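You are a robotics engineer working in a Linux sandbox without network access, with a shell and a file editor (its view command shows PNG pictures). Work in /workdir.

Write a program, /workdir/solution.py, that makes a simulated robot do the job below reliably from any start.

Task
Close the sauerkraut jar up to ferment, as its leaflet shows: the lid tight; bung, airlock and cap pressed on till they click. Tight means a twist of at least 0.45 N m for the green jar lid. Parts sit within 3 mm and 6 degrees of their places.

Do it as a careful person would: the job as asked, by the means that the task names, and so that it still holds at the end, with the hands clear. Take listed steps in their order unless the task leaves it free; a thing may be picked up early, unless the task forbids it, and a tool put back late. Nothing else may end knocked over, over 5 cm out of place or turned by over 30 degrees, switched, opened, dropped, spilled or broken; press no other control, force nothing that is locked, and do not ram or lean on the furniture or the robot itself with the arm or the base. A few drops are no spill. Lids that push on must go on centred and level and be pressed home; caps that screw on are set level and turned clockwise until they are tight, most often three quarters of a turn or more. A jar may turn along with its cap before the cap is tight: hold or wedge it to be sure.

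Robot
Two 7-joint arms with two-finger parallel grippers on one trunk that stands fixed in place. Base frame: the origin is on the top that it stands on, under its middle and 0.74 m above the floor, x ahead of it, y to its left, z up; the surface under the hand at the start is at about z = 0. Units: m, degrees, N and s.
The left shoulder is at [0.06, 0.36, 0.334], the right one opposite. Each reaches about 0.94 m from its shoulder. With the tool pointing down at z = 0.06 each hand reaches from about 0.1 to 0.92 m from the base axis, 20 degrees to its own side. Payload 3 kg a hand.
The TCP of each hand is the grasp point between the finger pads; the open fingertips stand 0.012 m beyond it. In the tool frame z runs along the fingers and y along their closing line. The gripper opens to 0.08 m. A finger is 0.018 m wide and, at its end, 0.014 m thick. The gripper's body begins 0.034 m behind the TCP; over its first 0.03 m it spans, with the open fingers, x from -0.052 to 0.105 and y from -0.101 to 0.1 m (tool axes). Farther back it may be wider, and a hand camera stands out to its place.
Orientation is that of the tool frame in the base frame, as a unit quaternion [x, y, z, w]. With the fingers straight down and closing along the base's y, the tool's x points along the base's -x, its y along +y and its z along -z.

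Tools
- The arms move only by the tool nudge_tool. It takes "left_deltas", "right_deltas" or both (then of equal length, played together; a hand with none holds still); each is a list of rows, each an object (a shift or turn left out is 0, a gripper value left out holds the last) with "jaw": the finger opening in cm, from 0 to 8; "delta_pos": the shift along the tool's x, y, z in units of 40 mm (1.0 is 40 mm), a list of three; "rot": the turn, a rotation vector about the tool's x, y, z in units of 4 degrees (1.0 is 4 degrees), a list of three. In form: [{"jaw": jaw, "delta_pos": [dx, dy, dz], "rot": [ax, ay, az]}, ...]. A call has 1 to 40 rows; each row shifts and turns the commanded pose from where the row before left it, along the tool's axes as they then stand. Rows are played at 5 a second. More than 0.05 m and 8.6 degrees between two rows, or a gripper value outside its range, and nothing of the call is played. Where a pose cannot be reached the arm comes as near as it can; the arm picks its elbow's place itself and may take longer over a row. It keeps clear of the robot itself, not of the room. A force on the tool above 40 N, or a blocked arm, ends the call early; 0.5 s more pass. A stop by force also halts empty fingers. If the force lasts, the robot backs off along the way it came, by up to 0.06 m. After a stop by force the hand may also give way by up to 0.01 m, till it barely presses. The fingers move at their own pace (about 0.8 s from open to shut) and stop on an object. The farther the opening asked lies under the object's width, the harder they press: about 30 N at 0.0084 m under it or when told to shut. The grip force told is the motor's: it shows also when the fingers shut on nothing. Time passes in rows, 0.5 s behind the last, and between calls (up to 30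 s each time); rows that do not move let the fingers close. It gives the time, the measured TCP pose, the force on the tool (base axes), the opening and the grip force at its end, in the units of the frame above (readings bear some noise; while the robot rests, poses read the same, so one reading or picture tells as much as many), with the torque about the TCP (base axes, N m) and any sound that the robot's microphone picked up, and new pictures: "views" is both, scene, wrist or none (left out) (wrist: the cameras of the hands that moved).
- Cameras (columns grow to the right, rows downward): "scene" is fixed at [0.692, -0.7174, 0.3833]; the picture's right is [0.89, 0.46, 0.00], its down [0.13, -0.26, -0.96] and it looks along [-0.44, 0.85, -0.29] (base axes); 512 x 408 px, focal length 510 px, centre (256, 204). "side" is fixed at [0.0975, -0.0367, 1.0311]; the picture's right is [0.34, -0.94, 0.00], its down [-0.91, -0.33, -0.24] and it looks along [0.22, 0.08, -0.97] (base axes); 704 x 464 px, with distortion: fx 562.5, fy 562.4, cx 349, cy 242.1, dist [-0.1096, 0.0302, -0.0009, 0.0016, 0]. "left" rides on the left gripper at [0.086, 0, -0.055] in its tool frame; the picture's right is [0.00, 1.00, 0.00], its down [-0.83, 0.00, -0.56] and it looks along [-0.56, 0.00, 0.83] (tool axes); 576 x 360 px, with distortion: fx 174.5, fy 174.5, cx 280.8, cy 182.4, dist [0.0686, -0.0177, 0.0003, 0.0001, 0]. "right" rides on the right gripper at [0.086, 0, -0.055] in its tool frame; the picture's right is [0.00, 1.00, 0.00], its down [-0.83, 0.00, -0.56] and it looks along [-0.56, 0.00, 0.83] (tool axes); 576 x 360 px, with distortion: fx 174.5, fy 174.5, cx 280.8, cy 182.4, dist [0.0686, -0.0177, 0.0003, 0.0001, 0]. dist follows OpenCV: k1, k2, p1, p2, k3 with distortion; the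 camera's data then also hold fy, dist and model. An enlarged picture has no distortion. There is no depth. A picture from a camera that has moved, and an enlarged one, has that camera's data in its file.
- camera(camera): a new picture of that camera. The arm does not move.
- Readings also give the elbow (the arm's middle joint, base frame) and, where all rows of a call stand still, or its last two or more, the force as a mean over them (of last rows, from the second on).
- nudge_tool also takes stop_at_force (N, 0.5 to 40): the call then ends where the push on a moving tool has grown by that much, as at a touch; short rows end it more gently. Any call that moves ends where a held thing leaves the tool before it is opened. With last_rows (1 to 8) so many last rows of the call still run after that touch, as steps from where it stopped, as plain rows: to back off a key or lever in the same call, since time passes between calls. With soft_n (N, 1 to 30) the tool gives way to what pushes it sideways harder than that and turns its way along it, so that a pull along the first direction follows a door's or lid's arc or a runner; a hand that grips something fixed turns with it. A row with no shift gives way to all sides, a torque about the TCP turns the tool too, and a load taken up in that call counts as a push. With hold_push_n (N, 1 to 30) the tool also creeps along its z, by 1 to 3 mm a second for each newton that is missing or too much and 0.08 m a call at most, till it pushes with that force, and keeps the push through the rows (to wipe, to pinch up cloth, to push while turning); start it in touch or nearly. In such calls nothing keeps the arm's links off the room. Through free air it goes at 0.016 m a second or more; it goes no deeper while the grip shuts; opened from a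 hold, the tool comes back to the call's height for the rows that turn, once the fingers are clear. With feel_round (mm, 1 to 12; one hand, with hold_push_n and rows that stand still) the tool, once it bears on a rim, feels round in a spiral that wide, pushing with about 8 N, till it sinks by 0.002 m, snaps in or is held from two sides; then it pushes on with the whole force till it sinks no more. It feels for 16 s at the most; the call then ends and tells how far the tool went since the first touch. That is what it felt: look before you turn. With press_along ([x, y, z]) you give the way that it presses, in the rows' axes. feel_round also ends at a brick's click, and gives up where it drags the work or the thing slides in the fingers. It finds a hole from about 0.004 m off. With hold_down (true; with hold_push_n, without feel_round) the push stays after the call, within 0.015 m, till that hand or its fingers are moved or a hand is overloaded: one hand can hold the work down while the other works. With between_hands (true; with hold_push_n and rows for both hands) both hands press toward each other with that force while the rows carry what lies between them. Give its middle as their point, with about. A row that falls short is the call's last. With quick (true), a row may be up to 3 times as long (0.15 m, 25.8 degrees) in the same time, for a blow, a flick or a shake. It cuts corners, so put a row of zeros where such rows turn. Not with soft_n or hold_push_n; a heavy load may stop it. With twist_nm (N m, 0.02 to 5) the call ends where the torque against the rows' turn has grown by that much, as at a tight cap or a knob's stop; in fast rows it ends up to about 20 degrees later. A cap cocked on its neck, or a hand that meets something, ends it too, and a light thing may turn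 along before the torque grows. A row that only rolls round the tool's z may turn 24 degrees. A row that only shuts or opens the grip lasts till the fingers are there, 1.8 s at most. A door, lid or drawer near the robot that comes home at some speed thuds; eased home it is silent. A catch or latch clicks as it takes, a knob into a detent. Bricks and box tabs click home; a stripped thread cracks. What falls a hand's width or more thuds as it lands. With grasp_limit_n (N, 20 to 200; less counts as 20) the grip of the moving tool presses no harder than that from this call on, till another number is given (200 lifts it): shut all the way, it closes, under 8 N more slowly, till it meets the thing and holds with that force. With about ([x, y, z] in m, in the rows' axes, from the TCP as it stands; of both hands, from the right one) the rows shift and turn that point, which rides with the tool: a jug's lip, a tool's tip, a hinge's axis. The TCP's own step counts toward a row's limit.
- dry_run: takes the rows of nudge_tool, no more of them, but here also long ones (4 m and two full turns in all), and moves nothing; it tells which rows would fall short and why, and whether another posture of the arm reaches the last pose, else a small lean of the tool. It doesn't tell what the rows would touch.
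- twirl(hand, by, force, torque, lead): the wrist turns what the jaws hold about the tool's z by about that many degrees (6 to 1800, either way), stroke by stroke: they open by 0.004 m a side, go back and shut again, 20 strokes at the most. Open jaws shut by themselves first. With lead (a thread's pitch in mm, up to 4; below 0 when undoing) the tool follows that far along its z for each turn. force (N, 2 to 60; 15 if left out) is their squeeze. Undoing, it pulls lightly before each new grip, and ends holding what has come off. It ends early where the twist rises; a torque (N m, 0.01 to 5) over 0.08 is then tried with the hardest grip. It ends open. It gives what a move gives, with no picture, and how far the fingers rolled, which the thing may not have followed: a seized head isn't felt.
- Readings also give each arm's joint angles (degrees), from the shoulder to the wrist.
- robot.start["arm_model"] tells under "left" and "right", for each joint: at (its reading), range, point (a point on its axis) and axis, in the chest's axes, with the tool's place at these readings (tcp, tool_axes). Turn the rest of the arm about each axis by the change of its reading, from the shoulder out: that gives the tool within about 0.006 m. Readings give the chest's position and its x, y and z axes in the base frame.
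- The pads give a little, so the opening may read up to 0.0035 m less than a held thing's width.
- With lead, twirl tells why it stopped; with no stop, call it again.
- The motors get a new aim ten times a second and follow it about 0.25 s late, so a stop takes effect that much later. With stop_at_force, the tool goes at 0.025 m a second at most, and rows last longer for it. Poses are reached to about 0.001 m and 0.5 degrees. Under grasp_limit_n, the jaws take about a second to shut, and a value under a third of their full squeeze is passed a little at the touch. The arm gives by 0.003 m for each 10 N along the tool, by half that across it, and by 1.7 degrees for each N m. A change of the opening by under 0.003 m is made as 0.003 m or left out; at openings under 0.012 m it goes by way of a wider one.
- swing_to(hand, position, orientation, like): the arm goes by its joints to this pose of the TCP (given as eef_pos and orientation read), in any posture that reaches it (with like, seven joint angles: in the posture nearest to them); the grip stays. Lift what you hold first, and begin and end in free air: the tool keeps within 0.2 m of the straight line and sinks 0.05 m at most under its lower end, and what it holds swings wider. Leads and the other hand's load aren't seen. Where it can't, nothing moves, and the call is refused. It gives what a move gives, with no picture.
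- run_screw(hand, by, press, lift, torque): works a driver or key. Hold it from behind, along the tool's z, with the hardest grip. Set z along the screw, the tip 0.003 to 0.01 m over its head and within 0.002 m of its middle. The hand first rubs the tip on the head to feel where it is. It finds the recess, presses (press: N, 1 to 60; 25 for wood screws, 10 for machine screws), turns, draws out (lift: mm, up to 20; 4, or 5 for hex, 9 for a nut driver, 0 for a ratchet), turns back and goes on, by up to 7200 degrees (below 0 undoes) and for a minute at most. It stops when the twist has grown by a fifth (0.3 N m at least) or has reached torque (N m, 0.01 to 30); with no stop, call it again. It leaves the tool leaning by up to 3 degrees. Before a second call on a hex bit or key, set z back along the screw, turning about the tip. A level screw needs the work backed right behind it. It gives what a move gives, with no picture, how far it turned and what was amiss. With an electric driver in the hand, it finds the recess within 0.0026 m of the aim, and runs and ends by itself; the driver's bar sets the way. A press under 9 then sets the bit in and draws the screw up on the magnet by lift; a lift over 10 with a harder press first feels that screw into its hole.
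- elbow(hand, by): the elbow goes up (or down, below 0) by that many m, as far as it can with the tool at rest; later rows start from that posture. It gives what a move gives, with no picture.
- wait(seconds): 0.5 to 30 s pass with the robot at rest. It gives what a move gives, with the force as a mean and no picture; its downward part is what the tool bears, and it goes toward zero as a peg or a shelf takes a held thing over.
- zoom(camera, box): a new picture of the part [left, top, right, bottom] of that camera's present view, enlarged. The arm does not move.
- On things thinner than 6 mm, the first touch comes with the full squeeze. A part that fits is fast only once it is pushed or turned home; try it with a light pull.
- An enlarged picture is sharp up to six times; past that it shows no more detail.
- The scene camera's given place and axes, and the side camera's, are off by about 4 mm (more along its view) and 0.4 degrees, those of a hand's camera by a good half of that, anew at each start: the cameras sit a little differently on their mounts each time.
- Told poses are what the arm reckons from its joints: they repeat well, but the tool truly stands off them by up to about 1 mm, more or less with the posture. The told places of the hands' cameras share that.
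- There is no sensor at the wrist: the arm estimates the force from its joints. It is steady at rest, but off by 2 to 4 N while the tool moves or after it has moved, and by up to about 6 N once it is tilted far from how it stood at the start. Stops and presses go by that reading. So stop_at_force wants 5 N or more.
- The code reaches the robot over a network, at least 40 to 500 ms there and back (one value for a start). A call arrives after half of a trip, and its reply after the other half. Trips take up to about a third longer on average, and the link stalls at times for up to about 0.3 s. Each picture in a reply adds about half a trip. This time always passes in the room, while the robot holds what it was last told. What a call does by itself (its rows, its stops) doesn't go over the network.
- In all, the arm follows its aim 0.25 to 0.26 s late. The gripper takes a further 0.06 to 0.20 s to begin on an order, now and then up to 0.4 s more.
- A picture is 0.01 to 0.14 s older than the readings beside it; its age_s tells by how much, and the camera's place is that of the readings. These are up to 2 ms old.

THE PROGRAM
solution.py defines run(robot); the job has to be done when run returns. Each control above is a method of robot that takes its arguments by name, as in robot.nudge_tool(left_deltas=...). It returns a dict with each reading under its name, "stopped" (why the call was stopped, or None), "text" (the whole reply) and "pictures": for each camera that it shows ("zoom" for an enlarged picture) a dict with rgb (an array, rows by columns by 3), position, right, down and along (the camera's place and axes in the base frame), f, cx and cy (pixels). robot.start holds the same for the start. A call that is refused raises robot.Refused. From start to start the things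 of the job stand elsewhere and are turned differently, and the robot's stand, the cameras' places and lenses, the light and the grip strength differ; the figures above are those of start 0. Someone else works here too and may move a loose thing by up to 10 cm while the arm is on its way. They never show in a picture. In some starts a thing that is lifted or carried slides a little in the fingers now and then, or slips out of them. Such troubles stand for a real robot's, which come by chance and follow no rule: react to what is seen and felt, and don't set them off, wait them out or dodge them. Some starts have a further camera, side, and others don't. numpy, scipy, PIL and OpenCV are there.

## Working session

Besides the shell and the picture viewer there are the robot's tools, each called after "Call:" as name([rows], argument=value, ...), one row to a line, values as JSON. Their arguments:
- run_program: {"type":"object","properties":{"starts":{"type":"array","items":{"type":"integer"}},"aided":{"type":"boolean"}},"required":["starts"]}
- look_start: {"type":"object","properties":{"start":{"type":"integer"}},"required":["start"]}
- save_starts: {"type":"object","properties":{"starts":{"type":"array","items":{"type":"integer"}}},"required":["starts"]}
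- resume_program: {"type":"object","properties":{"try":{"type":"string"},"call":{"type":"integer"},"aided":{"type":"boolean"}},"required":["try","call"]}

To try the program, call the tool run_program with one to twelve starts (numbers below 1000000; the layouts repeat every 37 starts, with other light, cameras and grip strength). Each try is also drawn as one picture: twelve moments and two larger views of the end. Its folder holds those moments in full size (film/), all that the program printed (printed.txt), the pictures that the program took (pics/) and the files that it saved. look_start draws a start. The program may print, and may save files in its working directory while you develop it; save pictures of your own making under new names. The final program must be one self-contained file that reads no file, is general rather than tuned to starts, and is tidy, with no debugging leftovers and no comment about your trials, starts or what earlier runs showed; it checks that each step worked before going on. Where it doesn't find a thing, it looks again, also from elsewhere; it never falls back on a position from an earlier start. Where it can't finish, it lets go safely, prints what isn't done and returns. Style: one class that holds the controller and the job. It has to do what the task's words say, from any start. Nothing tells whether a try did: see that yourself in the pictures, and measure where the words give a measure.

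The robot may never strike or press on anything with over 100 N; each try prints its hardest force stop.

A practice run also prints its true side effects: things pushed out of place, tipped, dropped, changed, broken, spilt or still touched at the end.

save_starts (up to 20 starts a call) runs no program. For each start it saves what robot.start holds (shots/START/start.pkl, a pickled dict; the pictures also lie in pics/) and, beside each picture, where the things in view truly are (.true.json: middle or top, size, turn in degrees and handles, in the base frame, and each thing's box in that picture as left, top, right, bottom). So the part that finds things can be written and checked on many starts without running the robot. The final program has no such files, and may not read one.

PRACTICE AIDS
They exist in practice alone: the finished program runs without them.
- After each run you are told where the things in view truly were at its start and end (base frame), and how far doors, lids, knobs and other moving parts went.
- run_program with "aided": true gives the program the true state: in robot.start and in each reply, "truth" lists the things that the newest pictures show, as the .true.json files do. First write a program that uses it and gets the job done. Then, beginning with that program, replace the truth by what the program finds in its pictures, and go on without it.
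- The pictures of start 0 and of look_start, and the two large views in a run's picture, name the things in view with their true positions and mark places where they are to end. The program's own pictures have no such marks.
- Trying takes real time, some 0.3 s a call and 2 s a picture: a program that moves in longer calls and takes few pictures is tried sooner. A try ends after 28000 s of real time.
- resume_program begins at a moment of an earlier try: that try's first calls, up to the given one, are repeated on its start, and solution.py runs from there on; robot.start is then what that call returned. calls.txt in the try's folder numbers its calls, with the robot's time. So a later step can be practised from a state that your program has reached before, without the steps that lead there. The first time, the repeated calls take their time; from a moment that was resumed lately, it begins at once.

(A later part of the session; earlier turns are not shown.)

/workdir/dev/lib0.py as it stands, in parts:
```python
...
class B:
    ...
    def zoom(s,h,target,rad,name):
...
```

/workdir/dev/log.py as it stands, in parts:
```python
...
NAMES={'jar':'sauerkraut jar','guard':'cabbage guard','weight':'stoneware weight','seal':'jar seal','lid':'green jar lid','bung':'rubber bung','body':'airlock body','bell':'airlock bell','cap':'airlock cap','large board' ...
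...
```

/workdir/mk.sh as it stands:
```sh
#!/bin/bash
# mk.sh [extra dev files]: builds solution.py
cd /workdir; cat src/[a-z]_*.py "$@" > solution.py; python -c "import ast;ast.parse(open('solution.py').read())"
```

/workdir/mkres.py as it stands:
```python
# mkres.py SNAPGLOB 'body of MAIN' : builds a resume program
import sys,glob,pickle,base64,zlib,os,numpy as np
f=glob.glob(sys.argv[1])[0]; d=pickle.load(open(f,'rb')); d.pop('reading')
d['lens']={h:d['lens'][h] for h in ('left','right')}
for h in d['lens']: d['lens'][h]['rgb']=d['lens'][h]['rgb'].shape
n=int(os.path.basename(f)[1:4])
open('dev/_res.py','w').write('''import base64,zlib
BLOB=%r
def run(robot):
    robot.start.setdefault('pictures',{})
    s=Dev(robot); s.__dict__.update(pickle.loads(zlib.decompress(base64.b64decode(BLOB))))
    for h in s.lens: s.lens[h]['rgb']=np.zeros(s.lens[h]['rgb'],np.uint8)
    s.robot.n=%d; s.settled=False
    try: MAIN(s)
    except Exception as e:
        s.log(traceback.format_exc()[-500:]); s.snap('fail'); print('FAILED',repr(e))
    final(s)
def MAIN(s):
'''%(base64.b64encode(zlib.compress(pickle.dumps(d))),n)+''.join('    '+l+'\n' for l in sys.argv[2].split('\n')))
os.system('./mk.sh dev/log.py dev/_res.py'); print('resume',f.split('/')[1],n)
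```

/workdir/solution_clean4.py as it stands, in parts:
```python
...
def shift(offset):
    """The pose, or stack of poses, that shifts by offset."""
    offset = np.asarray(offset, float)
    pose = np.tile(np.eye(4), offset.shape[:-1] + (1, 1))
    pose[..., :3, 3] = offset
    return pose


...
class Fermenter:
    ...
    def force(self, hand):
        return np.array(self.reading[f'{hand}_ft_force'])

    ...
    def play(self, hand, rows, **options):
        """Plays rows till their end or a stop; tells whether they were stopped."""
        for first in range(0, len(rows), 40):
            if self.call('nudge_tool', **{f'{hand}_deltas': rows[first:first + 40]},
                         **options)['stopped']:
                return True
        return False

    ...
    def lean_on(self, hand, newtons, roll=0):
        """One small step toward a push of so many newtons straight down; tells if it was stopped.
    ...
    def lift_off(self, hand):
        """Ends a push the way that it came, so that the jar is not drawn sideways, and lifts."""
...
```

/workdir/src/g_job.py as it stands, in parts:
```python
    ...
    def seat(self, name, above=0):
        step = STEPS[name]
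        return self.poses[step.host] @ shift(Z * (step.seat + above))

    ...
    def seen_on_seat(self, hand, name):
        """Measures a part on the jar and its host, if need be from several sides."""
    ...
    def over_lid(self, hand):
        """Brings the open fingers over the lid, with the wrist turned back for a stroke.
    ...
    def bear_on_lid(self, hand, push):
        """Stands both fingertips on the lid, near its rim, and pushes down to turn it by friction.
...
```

Call:
resume_program(try="103_start1", call=206, aided=true)

```text
start 1: the program ran to its end; ended at 298 s after 38 calls; force stops 0; side effects: none; picture: runs/122_start1/film.png
truly, at the start (base frame, m): sauerkraut jar middle [0.284, 0.055, 0.059], turned 57.0 degrees; cabbage guard middle [0.196, 0.396, 0.027], turned 123.0 degrees; stoneware weight middle [0.227, 0.227, 0.024], turned -106.0 degrees; jar seal middle [0.318, 0.462, 0.011], turned -14.0 degrees; airlock bell middle [0.264, -0.099, 0.027], turned -46.0 degrees; green jar lid middle [0.369, 0.242, 0.028], turned -88.0 degrees; rubber bung middle [0.394, -0.231, 0.013], turned 81.0 degrees; airlock body middle [0.361, -0.117, 0.027], turned -62.0 degrees; airlock cap middle [0.221, -0.205, 0.013], turned 57.0 degrees; fermenting jar leaflet middle [0.566, 0.097, 0.133], turned -93.0 degrees; airlock board middle [0.305, -0.14, 0.017], turned -90.0 degrees
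truly, at the end (base frame, m): sauerkraut jar middle [0.288, 0.055, 0.059], turned 39.0 degrees; stoneware weight middle [0.287, 0.054, 0.098], turned -139.0 degrees; airlock bell middle [0.264, -0.099, 0.027], turned -46.0 degrees; green jar lid middle [0.288, 0.055, 0.125], turned 167.0 degrees; rubber bung middle [0.394, -0.231, 0.013], turned 81.0 degrees; airlock body middle [0.361, -0.117, 0.027], turned -62.0 degrees; airlock cap middle [0.221, -0.205, 0.013], turned 57.0 degrees; airlock board middle [0.305, -0.14, 0.017], turned -90.0 degrees; fermenting jar leaflet middle [0.566, 0.097, 0.133], turned -93.0 degrees; jar parts board middle [0.307, 0.3, 0.005], turned -88.0 degrees
@ 25 [ 0.1 -1.1  0. ] 9/23/3 6/26/7 35/24/0 27/26/4 -9/26/7 jar [288  55  59] y39 t0 lid [288  55 125] y167 t0 weight [287  54  98] y-139 t0
```

Call:
resume_program(try="103_start1", call=206, aided=true)

```text
start 1: the program ran to its end; ended at 298 s after 38 calls; force stops 0; side effects: none; picture: runs/123_start1/film.png
truly, at the start (base frame, m): sauerkraut jar middle [0.284, 0.055, 0.059], turned 57.0 degrees; cabbage guard middle [0.196, 0.396, 0.027], turned 123.0 degrees; stoneware weight middle [0.227, 0.227, 0.024], turned -106.0 degrees; jar seal middle [0.318, 0.462, 0.011], turned -14.0 degrees; airlock bell middle [0.264, -0.099, 0.027], turned -46.0 degrees; green jar lid middle [0.369, 0.242, 0.028], turned -88.0 degrees; rubber bung middle [0.394, -0.231, 0.013], turned 81.0 degrees; airlock body middle [0.361, -0.117, 0.027], turned -62.0 degrees; airlock cap middle [0.221, -0.205, 0.013], turned 57.0 degrees; fermenting jar leaflet middle [0.566, 0.097, 0.133], turned -93.0 degrees; airlock board middle [0.305, -0.14, 0.017],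 turned -90.0 degrees
truly, at the end (base frame, m): sauerkraut jar middle [0.287, 0.055, 0.059], turned 50.0 degrees; stoneware weight middle [0.286, 0.054, 0.098], turned -128.0 degrees; airlock bell middle [0.264, -0.099, 0.027], turned -46.0 degrees; green jar lid middle [0.287, 0.055, 0.125], turned 173.0 degrees; rubber bung middle [0.394, -0.231, 0.013], turned 81.0 degrees; airlock body middle [0.361, -0.117, 0.027], turned -62.0 degrees; airlock cap middle [0.221, -0.205, 0.013], turned 57.0 degrees; airlock board middle [0.305, -0.14, 0.017], turned -90.0 degrees; fermenting jar leaflet middle [0.566, 0.097, 0.133], turned -93.0 degrees; jar parts board middle [0.307, 0.3, 0.005], turned -88.0 degrees
@ 25 [-0.3 -0.9  0. ] -8/21/2 5/22/3 36/23/4 17/25/5 17/24/5 jar [287  55  59] y50 t0 lid [287  55 125] y173 t0 weight [286  54  98] y-128 t0
```

Call:
resume_program(try="103_start1", call=206, aided=true)

```text
start 1: the program ran to its end; ended at 299 s after 39 calls; force stops 0; side effects: none; picture: runs/124_start1/film.png
truly, at the start (base frame, m): sauerkraut jar middle [0.284, 0.055, 0.059], turned 57.0 degrees; cabbage guard middle [0.196, 0.396, 0.027], turned 123.0 degrees; stoneware weight middle [0.227, 0.227, 0.024], turned -106.0 degrees; jar seal middle [0.318, 0.462, 0.011], turned -14.0 degrees; airlock bell middle [0.264, -0.099, 0.027], turned -46.0 degrees; green jar lid middle [0.369, 0.242, 0.028], turned -88.0 degrees; rubber bung middle [0.394, -0.231, 0.013], turned 81.0 degrees; airlock body middle [0.361, -0.117, 0.027], turned -62.0 degrees; airlock cap middle [0.221, -0.205, 0.013], turned 57.0 degrees; fermenting jar leaflet middle [0.566, 0.097, 0.133], turned -93.0 degrees; airlock board middle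 [0.305, -0.14, 0.017], turned -90.0 degrees
truly, at the end (base frame, m): sauerkraut jar middle [0.287, 0.056, 0.059], turned 18.0 degrees; stoneware weight middle [0.286, 0.056, 0.098], turned -160.0 degrees; airlock bell middle [0.264, -0.099, 0.027], turned -46.0 degrees; green jar lid middle [0.287, 0.056, 0.125], turned 173.0 degrees; rubber bung middle [0.394, -0.231, 0.013], turned 81.0 degrees; airlock body middle [0.361, -0.117, 0.027], turned -62.0 degrees; airlock cap middle [0.221, -0.205, 0.013], turned 57.0 degrees; airlock board middle [0.305, -0.14, 0.017], turned -90.0 degrees; fermenting jar leaflet middle [0.566, 0.097, 0.133], turned -93.0 degrees; jar parts board middle [0.307, 0.3, 0.005], turned -88.0 degrees
@ 25 [0.5 0.4 0. ] -3/22/2 14/23/2 38/25/3 4/24/0 9/27/3 jar [287  56  59] y18 t0 lid [287  56 125] y173 t0 weight [286  56  98] y-160 t0
```

Call:
resume_program(try="103_start1", call=206, aided=true)

```text
start 1: the program ran to its end; ended at 297 s after 37 calls; force stops 0; side effects: none; picture: runs/125_start1/film.png
truly, at the start (base frame, m): sauerkraut jar middle [0.284, 0.055, 0.059], turned 57.0 degrees; cabbage guard middle [0.196, 0.396, 0.027], turned 123.0 degrees; stoneware weight middle [0.227, 0.227, 0.024], turned -106.0 degrees; jar seal middle [0.318, 0.462, 0.011], turned -14.0 degrees; airlock bell middle [0.264, -0.099, 0.027], turned -46.0 degrees; green jar lid middle [0.369, 0.242, 0.028], turned -88.0 degrees; rubber bung middle [0.394, -0.231, 0.013], turned 81.0 degrees; airlock body middle [0.361, -0.117, 0.027], turned -62.0 degrees; airlock cap middle [0.221, -0.205, 0.013], turned 57.0 degrees; fermenting jar leaflet middle [0.566, 0.097, 0.133], turned -93.0 degrees; airlock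 board middle [0.305, -0.14, 0.017], turned -90.0 degrees
truly, at the end (base frame, m): sauerkraut jar middle [0.285, 0.055, 0.059], turned 4.0 degrees; stoneware weight middle [0.285, 0.055, 0.098], turned -173.0 degrees; airlock bell middle [0.264, -0.099, 0.027], turned -46.0 degrees; green jar lid middle [0.285, 0.055, 0.125], turned 165.0 degrees; rubber bung middle [0.394, -0.231, 0.013], turned 81.0 degrees; airlock body middle [0.361, -0.117, 0.027], turned -62.0 degrees; airlock cap middle [0.221, -0.205, 0.013], turned 57.0 degrees; airlock board middle [0.305, -0.14, 0.017], turned -90.0 degrees; fermenting jar leaflet middle [0.566, 0.097, 0.133], turned -93.0 degrees; jar parts board middle [0.307, 0.3, 0.005], turned -88.0 degrees
@ 25 [-0.1  0.6 -0. ] -19/22/3 -1/21/1 47/23/0 46/27/1 12/26/3 jar [285  55  59] y4 t0 lid [285  55 125] y165 t0 weight [285  55  98] y-173 t0
```

```bash
cd /workdir && cat > solution.py <<'E'
def run(robot):
    r=robot.start
    print({k[5:]:v for k,v in r.items() if k in('left_eef_pos','left_ft_force','left_torque','left_orientation','left_joint angles')})
    T={}
    for c,b in (('left',[144,60,432,240]),('scene',[100,100,400,350])):
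        T.update({t['name']:t for t in robot.zoom(camera=c,box=b)['truth']})
    print([(k,T[k]['centre'],T[k]['yaw'],T[k]['tilt']) for k in ('sauerkraut jar','jar seal','green jar lid') if k in T])
E
sed -n 172,204p runs/103_start1/calls.txt | sed 's/nudge_tool/n/' | tr '\n' ';'
```

```text
172 224.2 s n;173 224.2 s camera;174 226.0 s n;175 227.2 s n;176 228.2 s n;177 229.1 s n;178 230.1 s n;179 231.2 s n;180 232.2 s n;181 233.4 s n;182 234.3 s n;183 235.5 s n;184 236.4 s n;185 237.6 s n;186 238.6 s n;187 239.8 s n;188 240.7 s n;189 241.9 s n;190 242.8 s n;191 244.0 s n;192 245.0 s n;193 246.1 s n;194 247.1 s n;195 248.4 s n;196 249.4 s n;197 249.5 s camera;198 250.5 s n;199 251.4 s n;200 252.6 s n;201 253.8 s n;202 254.7 s n;203 255.5 s n;204 256.6 s wait;
```

Call:
resume_program(try="103_start1", call=182, aided=true)

```text
start 1: the program ran to its end; ended at 235 s after 2 calls; force stops 0; side effects: kraut lid is still touched; picture: runs/126_start1/film.png
truly, at the start (base frame, m): sauerkraut jar middle [0.284, 0.055, 0.059], turned 57.0 degrees; cabbage guard middle [0.196, 0.396, 0.027], turned 123.0 degrees; stoneware weight middle [0.227, 0.227, 0.024], turned -106.0 degrees; jar seal middle [0.318, 0.462, 0.011], turned -14.0 degrees; airlock bell middle [0.264, -0.099, 0.027], turned -46.0 degrees; green jar lid middle [0.369, 0.242, 0.028], turned -88.0 degrees; rubber bung middle [0.394, -0.231, 0.013], turned 81.0 degrees; airlock body middle [0.361, -0.117, 0.027], turned -62.0 degrees; airlock cap middle [0.221, -0.205, 0.013], turned 57.0 degrees; fermenting jar leaflet middle [0.566, 0.097, 0.133], turned -93.0 degrees; airlock board middle [0.305, -0.14, 0.017], turned -90.0 degrees
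truly, at the end (base frame, m): sauerkraut jar middle [0.284, 0.055, 0.059], turned 57.0 degrees; stoneware weight middle [0.284, 0.054, 0.098], turned -120.0 degrees; airlock bell middle [0.264, -0.099, 0.027], turned -46.0 degrees; green jar lid middle [0.284, 0.055, 0.13], turned -161.0 degrees; rubber bung middle [0.394, -0.231, 0.013], turned 81.0 degrees; airlock body middle [0.361, -0.117, 0.027], turned -62.0 degrees; airlock cap middle [0.221, -0.205, 0.013], turned 57.0 degrees; airlock board middle [0.305, -0.14, 0.017], turned -90.0 degrees; fermenting jar leaflet middle [0.566, 0.097, 0.133], turned -93.0 degrees; jar parts board middle [0.307, 0.3, 0.005], turned -88.0 degrees
{'eef_pos': [0.2846, 0.0553, 0.1455], 'orientation': [0.103, 0.995, 0.0, 0.001], 'ft_force': [-0.4, -2.2, 12.7], 'torque': [0.46, 0.01, -0.12], 'joint angles': [41.3, -7.2, 13.1, 160.2, 3.5, 26.8, 39.4]}
[('sauerkraut jar', [0.284, 0.055, 0.059], 57.0, 0), ('green jar lid', [0.284, 0.055, 0.13], -161.0, 0)]
```

Call:
resume_program(try="103_start1", call=190, aided=true)

```text
start 1: the program ran to its end; ended at 243 s after 2 calls; force stops 0; side effects: kraut lid is still touched; picture: runs/127_start1/film.png
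truly, at the start (base frame, m): sauerkraut jar middle [0.284, 0.055, 0.059], turned 57.0 degrees; cabbage guard middle [0.196, 0.396, 0.027], turned 123.0 degrees; stoneware weight middle [0.227, 0.227, 0.024], turned -106.0 degrees; jar seal middle [0.318, 0.462, 0.011], turned -14.0 degrees; airlock bell middle [0.264, -0.099, 0.027], turned -46.0 degrees; green jar lid middle [0.369, 0.242, 0.028], turned -88.0 degrees; rubber bung middle [0.394, -0.231, 0.013], turned 81.0 degrees; airlock body middle [0.361, -0.117, 0.027], turned -62.0 degrees; airlock cap middle [0.221, -0.205, 0.013], turned 57.0 degrees; fermenting jar leaflet middle [0.566, 0.097, 0.133], turned -93.0 degrees; airlock board middle [0.305, -0.14, 0.017], turned -90.0 degrees
truly, at the end (base frame, m): sauerkraut jar middle [0.284, 0.055, 0.059], turned 57.0 degrees; cabbage guard middle [0.284, 0.055, 0.097], turned 63.0 degrees; airlock bell middle [0.264, -0.099, 0.027], turned -46.0 degrees; green jar lid middle [0.284, 0.055, 0.128], turned 59.0 degrees; rubber bung middle [0.394, -0.231, 0.013], turned 81.0 degrees; airlock body middle [0.361, -0.117, 0.027], turned -62.0 degrees; airlock cap middle [0.221, -0.205, 0.013], turned 57.0 degrees; airlock board middle [0.305, -0.14, 0.017], turned -90.0 degrees; fermenting jar leaflet middle [0.566, 0.097, 0.133], turned -93.0 degrees; jar parts board middle [0.307, 0.3, 0.005], turned -88.0 degrees
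{'eef_pos': [0.2846, 0.0551, 0.1435], 'orientation': [0.971, 0.241, -0.001, 0.0], 'ft_force': [-0.7, -1.7, 14.6], 'torque': [0.46, -0.08, -0.1], 'joint angles': [51.6, -6.7, 2.2, 160.1, 0.8, 26.5, -99.1]}
[('sauerkraut jar', [0.284, 0.055, 0.059], 57.0, 0), ('green jar lid', [0.284, 0.055, 0.128], 59.0, 0)]
```

Call:
resume_program(try="103_start1", call=197, aided=true)

```text
start 1: the program ran to its end; ended at 250 s after 2 calls; force stops 0; side effects: kraut lid is still touched; picture: runs/128_start1/film.png
truly, at the start (base frame, m): sauerkraut jar middle [0.284, 0.055, 0.059], turned 57.0 degrees; cabbage guard middle [0.196, 0.396, 0.027], turned 123.0 degrees; stoneware weight middle [0.227, 0.227, 0.024], turned -106.0 degrees; jar seal middle [0.318, 0.462, 0.011], turned -14.0 degrees; airlock bell middle [0.264, -0.099, 0.027], turned -46.0 degrees; green jar lid middle [0.369, 0.242, 0.028], turned -88.0 degrees; rubber bung middle [0.394, -0.231, 0.013], turned 81.0 degrees; airlock body middle [0.361, -0.117, 0.027], turned -62.0 degrees; airlock cap middle [0.221, -0.205, 0.013], turned 57.0 degrees; fermenting jar leaflet middle [0.566, 0.097, 0.133], turned -93.0 degrees; airlock board middle [0.305, -0.14, 0.017], turned -90.0 degrees
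truly, at the end (base frame, m): sauerkraut jar middle [0.285, 0.055, 0.059], turned 57.0 degrees; airlock bell middle [0.264, -0.099, 0.027], turned -46.0 degrees; green jar lid middle [0.285, 0.055, 0.127], turned -40.0 degrees; rubber bung middle [0.394, -0.231, 0.013], turned 81.0 degrees; airlock body middle [0.361, -0.117, 0.027], turned -62.0 degrees; airlock cap middle [0.221, -0.205, 0.013], turned 57.0 degrees; airlock board middle [0.305, -0.14, 0.017], turned -90.0 degrees; jar parts board middle [0.307, 0.3, 0.005], turned -88.0 degrees; fermenting jar leaflet middle [0.566, 0.097, 0.133], turned -93.0 degrees
{'eef_pos': [0.2844, 0.0553, 0.1422], 'orientation': [0.815, -0.58, 0.001, 0.001], 'ft_force': [0.2, -0.4, 15.0], 'torque': [0.3, 0.1, -0.04], 'joint angles': [58.4, -6.5, -5.0, 160.3, -1.1, 25.9, -196.5]}
[('sauerkraut jar', [0.285, 0.055, 0.059], 57.0, 0), ('green jar lid', [0.285, 0.055, 0.127], -40.0, 0)]
```

```bash
cd /workdir && cat > dev/x7.txt <<'E'
import os
rng=np.random.default_rng(int.from_bytes(os.urandom(4),'little'))
h='left'; s.hand=h; s.stack.append('lid'); s.poses['lid']=s.seat('lid',0.0028); s.thread_left=207; s.tw=[]
push,step=PARAMS
def st():
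    T={t['name']:t for t in s.robot.r.zoom(camera='left',box=[144,60,432,240])['truth']}
    return ' '.join('%s %s y%d t%s'%(k,np.int32(np.round(np.array(T[NAMES[k]]['centre'])*1000)),T[NAMES[k]]['yaw'],T[NAMES[k]]['tilt']) for k in ('jar','lid','seal','guard','weight') if NAMES[k] in T)
s.seen_on_seat(h,'lid'); off=rng.normal(0,0.0005,3)*[1,1,0]; s.poses['lid']=shift(off)@s.poses['lid']; s.over_lid(h); s.bear_on_lid(h,push); out=[]
for a in [rng.uniform(1,step)]+[step]*int(155/step):
    s.lean_on(h,push,a); out.append('%d/%d/%d'%(100*s.reading[h+'_torque'][2],s.force(h)[2],np.hypot(*s.force(h)[:2])))
s.lift_off(h); print('@',push,step,off*1000,' '.join(out),st())
E
python mkres.py 'runs/103_start1/s141_*.pkl' "$(sed 's/PARAMS/24,6/' dev/x7.txt)"
```

```text
resume 103_start1 141
```

Call:
resume_program(try="103_start1", call=206, aided=true)

```text
start 1: the program ran to its end; ended at 314 s after 55 calls; force stops 0; side effects: none; picture: runs/129_start1/film.png
truly, at the start (base frame, m): sauerkraut jar middle [0.284, 0.055, 0.059], turned 57.0 degrees; cabbage guard middle [0.196, 0.396, 0.027], turned 123.0 degrees; stoneware weight middle [0.227, 0.227, 0.024], turned -106.0 degrees; jar seal middle [0.318, 0.462, 0.011], turned -14.0 degrees; airlock bell middle [0.264, -0.099, 0.027], turned -46.0 degrees; green jar lid middle [0.369, 0.242, 0.028], turned -88.0 degrees; rubber bung middle [0.394, -0.231, 0.013], turned 81.0 degrees; airlock body middle [0.361, -0.117, 0.027], turned -62.0 degrees; airlock cap middle [0.221, -0.205, 0.013], turned 57.0 degrees; fermenting jar leaflet middle [0.566, 0.097, 0.133], turned -93.0 degrees; airlock board middle [0.305, -0.14, 0.017], turned -90.0 degrees
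truly, at the end (base frame, m): sauerkraut jar middle [0.286, 0.055, 0.059], turned 45.0 degrees; stoneware weight middle [0.286, 0.055, 0.098], turned -132.0 degrees; airlock bell middle [0.264, -0.099, 0.027], turned -46.0 degrees; green jar lid middle [0.286, 0.055, 0.125], turned 164.0 degrees; rubber bung middle [0.394, -0.231, 0.013], turned 81.0 degrees; airlock body middle [0.361, -0.117, 0.027], turned -62.0 degrees; airlock cap middle [0.221, -0.205, 0.013], turned 57.0 degrees; airlock board middle [0.305, -0.14, 0.017], turned -90.0 degrees; fermenting jar leaflet middle [0.566, 0.097, 0.133], turned -93.0 degrees; jar parts board middle [0.307, 0.3, 0.005], turned -88.0 degrees
@ 24 6 [ 0.7 -0.6 -0. ] 4/23/2 -5/22/1 -1/22/1 12/22/2 0/25/3 7/22/3 21/25/3 18/22/2 2/26/5 23/24/5 6/23/5 38/22/3 46/23/2 9/24/1 16/25/4 9/25/4 5/22/4 19/24/3 37/25/4 13/22/4 -1/23/3 4/23/3 7/23/4 10/25/4 -2/21/4 22/24/4 jar [286  55  59] y45 t0 lid [286  55 125] y164 t0 weight [286  55  98] y-132 t0
```

Call:
resume_program(try="103_start1", call=206, aided=true)

```text
start 1: the program ran to its end; ended at 313 s after 54 calls; force stops 0; side effects: none; picture: runs/130_start1/film.png
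truly, at the start (base frame, m): sauerkraut jar middle [0.284, 0.055, 0.059], turned 57.0 degrees; cabbage guard middle [0.196, 0.396, 0.027], turned 123.0 degrees; stoneware weight middle [0.227, 0.227, 0.024], turned -106.0 degrees; jar seal middle [0.318, 0.462, 0.011], turned -14.0 degrees; airlock bell middle [0.264, -0.099, 0.027], turned -46.0 degrees; green jar lid middle [0.369, 0.242, 0.028], turned -88.0 degrees; rubber bung middle [0.394, -0.231, 0.013], turned 81.0 degrees; airlock body middle [0.361, -0.117, 0.027], turned -62.0 degrees; airlock cap middle [0.221, -0.205, 0.013], turned 57.0 degrees; fermenting jar leaflet middle [0.566, 0.097, 0.133], turned -93.0 degrees; airlock board middle [0.305, -0.14, 0.017], turned -90.0 degrees
truly, at the end (base frame, m): sauerkraut jar middle [0.285, 0.055, 0.059], turned 50.0 degrees; stoneware weight middle [0.285, 0.054, 0.098], turned -127.0 degrees; airlock bell middle [0.264, -0.099, 0.027], turned -46.0 degrees; green jar lid middle [0.285, 0.055, 0.125], turned 168.0 degrees; rubber bung middle [0.394, -0.231, 0.013], turned 81.0 degrees; airlock body middle [0.361, -0.117, 0.027], turned -62.0 degrees; airlock cap middle [0.221, -0.205, 0.013], turned 57.0 degrees; airlock board middle [0.305, -0.14, 0.017], turned -90.0 degrees; fermenting jar leaflet middle [0.566, 0.097, 0.133], turned -93.0 degrees; jar parts board middle [0.307, 0.3, 0.005], turned -88.0 degrees
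@ 24 6 [ 0. -1.  0.] 7/22/2 14/21/3 11/25/2 17/23/1 -6/24/1 4/25/1 -5/22/3 -5/25/3 6/23/2 20/24/2 23/24/2 52/23/3 53/26/2 14/23/1 3/22/2 0/26/3 7/22/2 12/22/4 6/24/1 12/25/4 4/21/2 11/26/4 8/22/2 3/22/1 -1/24/2 -2/23/2 jar [285  55  59] y50 t0 lid [285  55 125] y168 t0 weight [285  54  98] y-127 t0
```

Call:
resume_program(try="103_start1", call=206, aided=true)

```text
start 1: the program ran to its end; ended at 312 s after 53 calls; force stops 0; side effects: none; picture: runs/131_start1/film.png
truly, at the start (base frame, m): sauerkraut jar middle [0.284, 0.055, 0.059], turned 57.0 degrees; cabbage guard middle [0.196, 0.396, 0.027], turned 123.0 degrees; stoneware weight middle [0.227, 0.227, 0.024], turned -106.0 degrees; jar seal middle [0.318, 0.462, 0.011], turned -14.0 degrees; airlock bell middle [0.264, -0.099, 0.027], turned -46.0 degrees; green jar lid middle [0.369, 0.242, 0.028], turned -88.0 degrees; rubber bung middle [0.394, -0.231, 0.013], turned 81.0 degrees; airlock body middle [0.361, -0.117, 0.027], turned -62.0 degrees; airlock cap middle [0.221, -0.205, 0.013], turned 57.0 degrees; fermenting jar leaflet middle [0.566, 0.097, 0.133], turned -93.0 degrees; airlock board middle [0.305, -0.14, 0.017], turned -90.0 degrees
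truly, at the end (base frame, m): sauerkraut jar middle [0.285, 0.054, 0.059], turned 52.0 degrees; stoneware weight middle [0.285, 0.054, 0.098], turned -125.0 degrees; airlock bell middle [0.264, -0.099, 0.027], turned -46.0 degrees; green jar lid middle [0.285, 0.054, 0.125], turned 167.0 degrees; rubber bung middle [0.394, -0.231, 0.013], turned 81.0 degrees; airlock body middle [0.361, -0.117, 0.027], turned -62.0 degrees; airlock cap middle [0.221, -0.205, 0.013], turned 57.0 degrees; airlock board middle [0.305, -0.14, 0.017], turned -90.0 degrees; fermenting jar leaflet middle [0.566, 0.097, 0.133], turned -93.0 degrees; jar parts board middle [0.307, 0.3, 0.005], turned -88.0 degrees
@ 24 6 [-1.  -0.7  0. ] -7/21/2 8/24/2 10/21/3 6/24/1 15/25/3 -1/25/4 -1/23/3 6/21/1 18/26/5 27/21/1 28/25/3 81/22/1 39/23/3 43/23/2 2/24/2 3/21/1 9/24/0 19/25/3 9/24/1 -1/22/2 7/25/5 5/21/2 10/24/5 8/24/4 11/24/2 7/21/5 jar [285  54  59] y52 t0 lid [285  54 125] y167 t0 weight [285  54  98] y-125 t0
```

Call:
resume_program(try="103_start1", call=206, aided=true)

```text
start 1: the program ran to its end; ended at 312 s after 53 calls; force stops 0; side effects: none; picture: runs/132_start1/film.png
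truly, at the start (base frame, m): sauerkraut jar middle [0.284, 0.055, 0.059], turned 57.0 degrees; cabbage guard middle [0.196, 0.396, 0.027], turned 123.0 degrees; stoneware weight middle [0.227, 0.227, 0.024], turned -106.0 degrees; jar seal middle [0.318, 0.462, 0.011], turned -14.0 degrees; airlock bell middle [0.264, -0.099, 0.027], turned -46.0 degrees; green jar lid middle [0.369, 0.242, 0.028], turned -88.0 degrees; rubber bung middle [0.394, -0.231, 0.013], turned 81.0 degrees; airlock body middle [0.361, -0.117, 0.027], turned -62.0 degrees; airlock cap middle [0.221, -0.205, 0.013], turned 57.0 degrees; fermenting jar leaflet middle [0.566, 0.097, 0.133], turned -93.0 degrees; airlock board middle [0.305, -0.14, 0.017], turned -90.0 degrees
truly, at the end (base frame, m): sauerkraut jar middle [0.285, 0.056, 0.059], turned 52.0 degrees; stoneware weight middle [0.285, 0.055, 0.098], turned -126.0 degrees; airlock bell middle [0.264, -0.099, 0.027], turned -46.0 degrees; green jar lid middle [0.285, 0.056, 0.125], turned 169.0 degrees; rubber bung middle [0.394, -0.231, 0.013], turned 81.0 degrees; airlock body middle [0.361, -0.117, 0.027], turned -62.0 degrees; airlock cap middle [0.221, -0.205, 0.013], turned 57.0 degrees; airlock board middle [0.305, -0.14, 0.017], turned -90.0 degrees; fermenting jar leaflet middle [0.566, 0.097, 0.133], turned -93.0 degrees; jar parts board middle [0.307, 0.3, 0.005], turned -88.0 degrees
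@ 24 6 [ 0.6 -0.1 -0. ] -6/21/2 12/24/1 2/24/1 0/22/1 1/24/2 2/25/3 0/25/2 6/22/2 19/25/2 28/21/5 7/25/2 40/25/2 36/22/1 52/24/3 21/24/3 13/24/1 51/22/3 37/24/3 27/22/4 2/25/4 -4/25/1 9/22/2 2/25/3 6/23/3 12/23/3 9/23/2 jar [285  56  59] y52 t0 lid [285  56 125] y169 t0 weight [285  55  98] y-126 t0
```

Call:
resume_program(try="103_start1", call=206, aided=true)

```text
start 1: the program ran to its end; ended at 313 s after 54 calls; force stops 0; side effects: none; picture: runs/133_start1/film.png
truly, at the start (base frame, m): sauerkraut jar middle [0.284, 0.055, 0.059], turned 57.0 degrees; cabbage guard middle [0.196, 0.396, 0.027], turned 123.0 degrees; stoneware weight middle [0.227, 0.227, 0.024], turned -106.0 degrees; jar seal middle [0.318, 0.462, 0.011], turned -14.0 degrees; airlock bell middle [0.264, -0.099, 0.027], turned -46.0 degrees; green jar lid middle [0.369, 0.242, 0.028], turned -88.0 degrees; rubber bung middle [0.394, -0.231, 0.013], turned 81.0 degrees; airlock body middle [0.361, -0.117, 0.027], turned -62.0 degrees; airlock cap middle [0.221, -0.205, 0.013], turned 57.0 degrees; fermenting jar leaflet middle [0.566, 0.097, 0.133], turned -93.0 degrees; airlock board middle [0.305, -0.14, 0.017], turned -90.0 degrees
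truly, at the end (base frame, m): sauerkraut jar middle [0.285, 0.055, 0.059], turned 48.0 degrees; stoneware weight middle [0.284, 0.054, 0.098], turned -130.0 degrees; airlock bell middle [0.264, -0.099, 0.027], turned -46.0 degrees; green jar lid middle [0.285, 0.055, 0.125], turned 167.0 degrees; rubber bung middle [0.394, -0.231, 0.013], turned 81.0 degrees; airlock body middle [0.361, -0.117, 0.027], turned -62.0 degrees; airlock cap middle [0.221, -0.205, 0.013], turned 57.0 degrees; airlock board middle [0.305, -0.14, 0.017], turned -90.0 degrees; fermenting jar leaflet middle [0.566, 0.097, 0.133], turned -93.0 degrees; jar parts board middle [0.307, 0.3, 0.005], turned -88.0 degrees
@ 24 6 [ 0.1  0.2 -0. ] -12/22/2 18/23/3 9/23/0 -1/25/1 1/20/2 1/24/0 -1/24/2 5/24/0 14/24/1 27/24/2 10/25/1 42/22/2 39/24/0 41/24/1 3/23/0 1/24/1 9/24/1 8/24/3 15/21/1 5/24/1 -1/24/3 8/24/0 1/25/1 5/25/2 14/21/1 9/24/0 jar [285  55  59] y48 t0 lid [285  55 125] y167 t0 weight [284  54  98] y-130 t0
```

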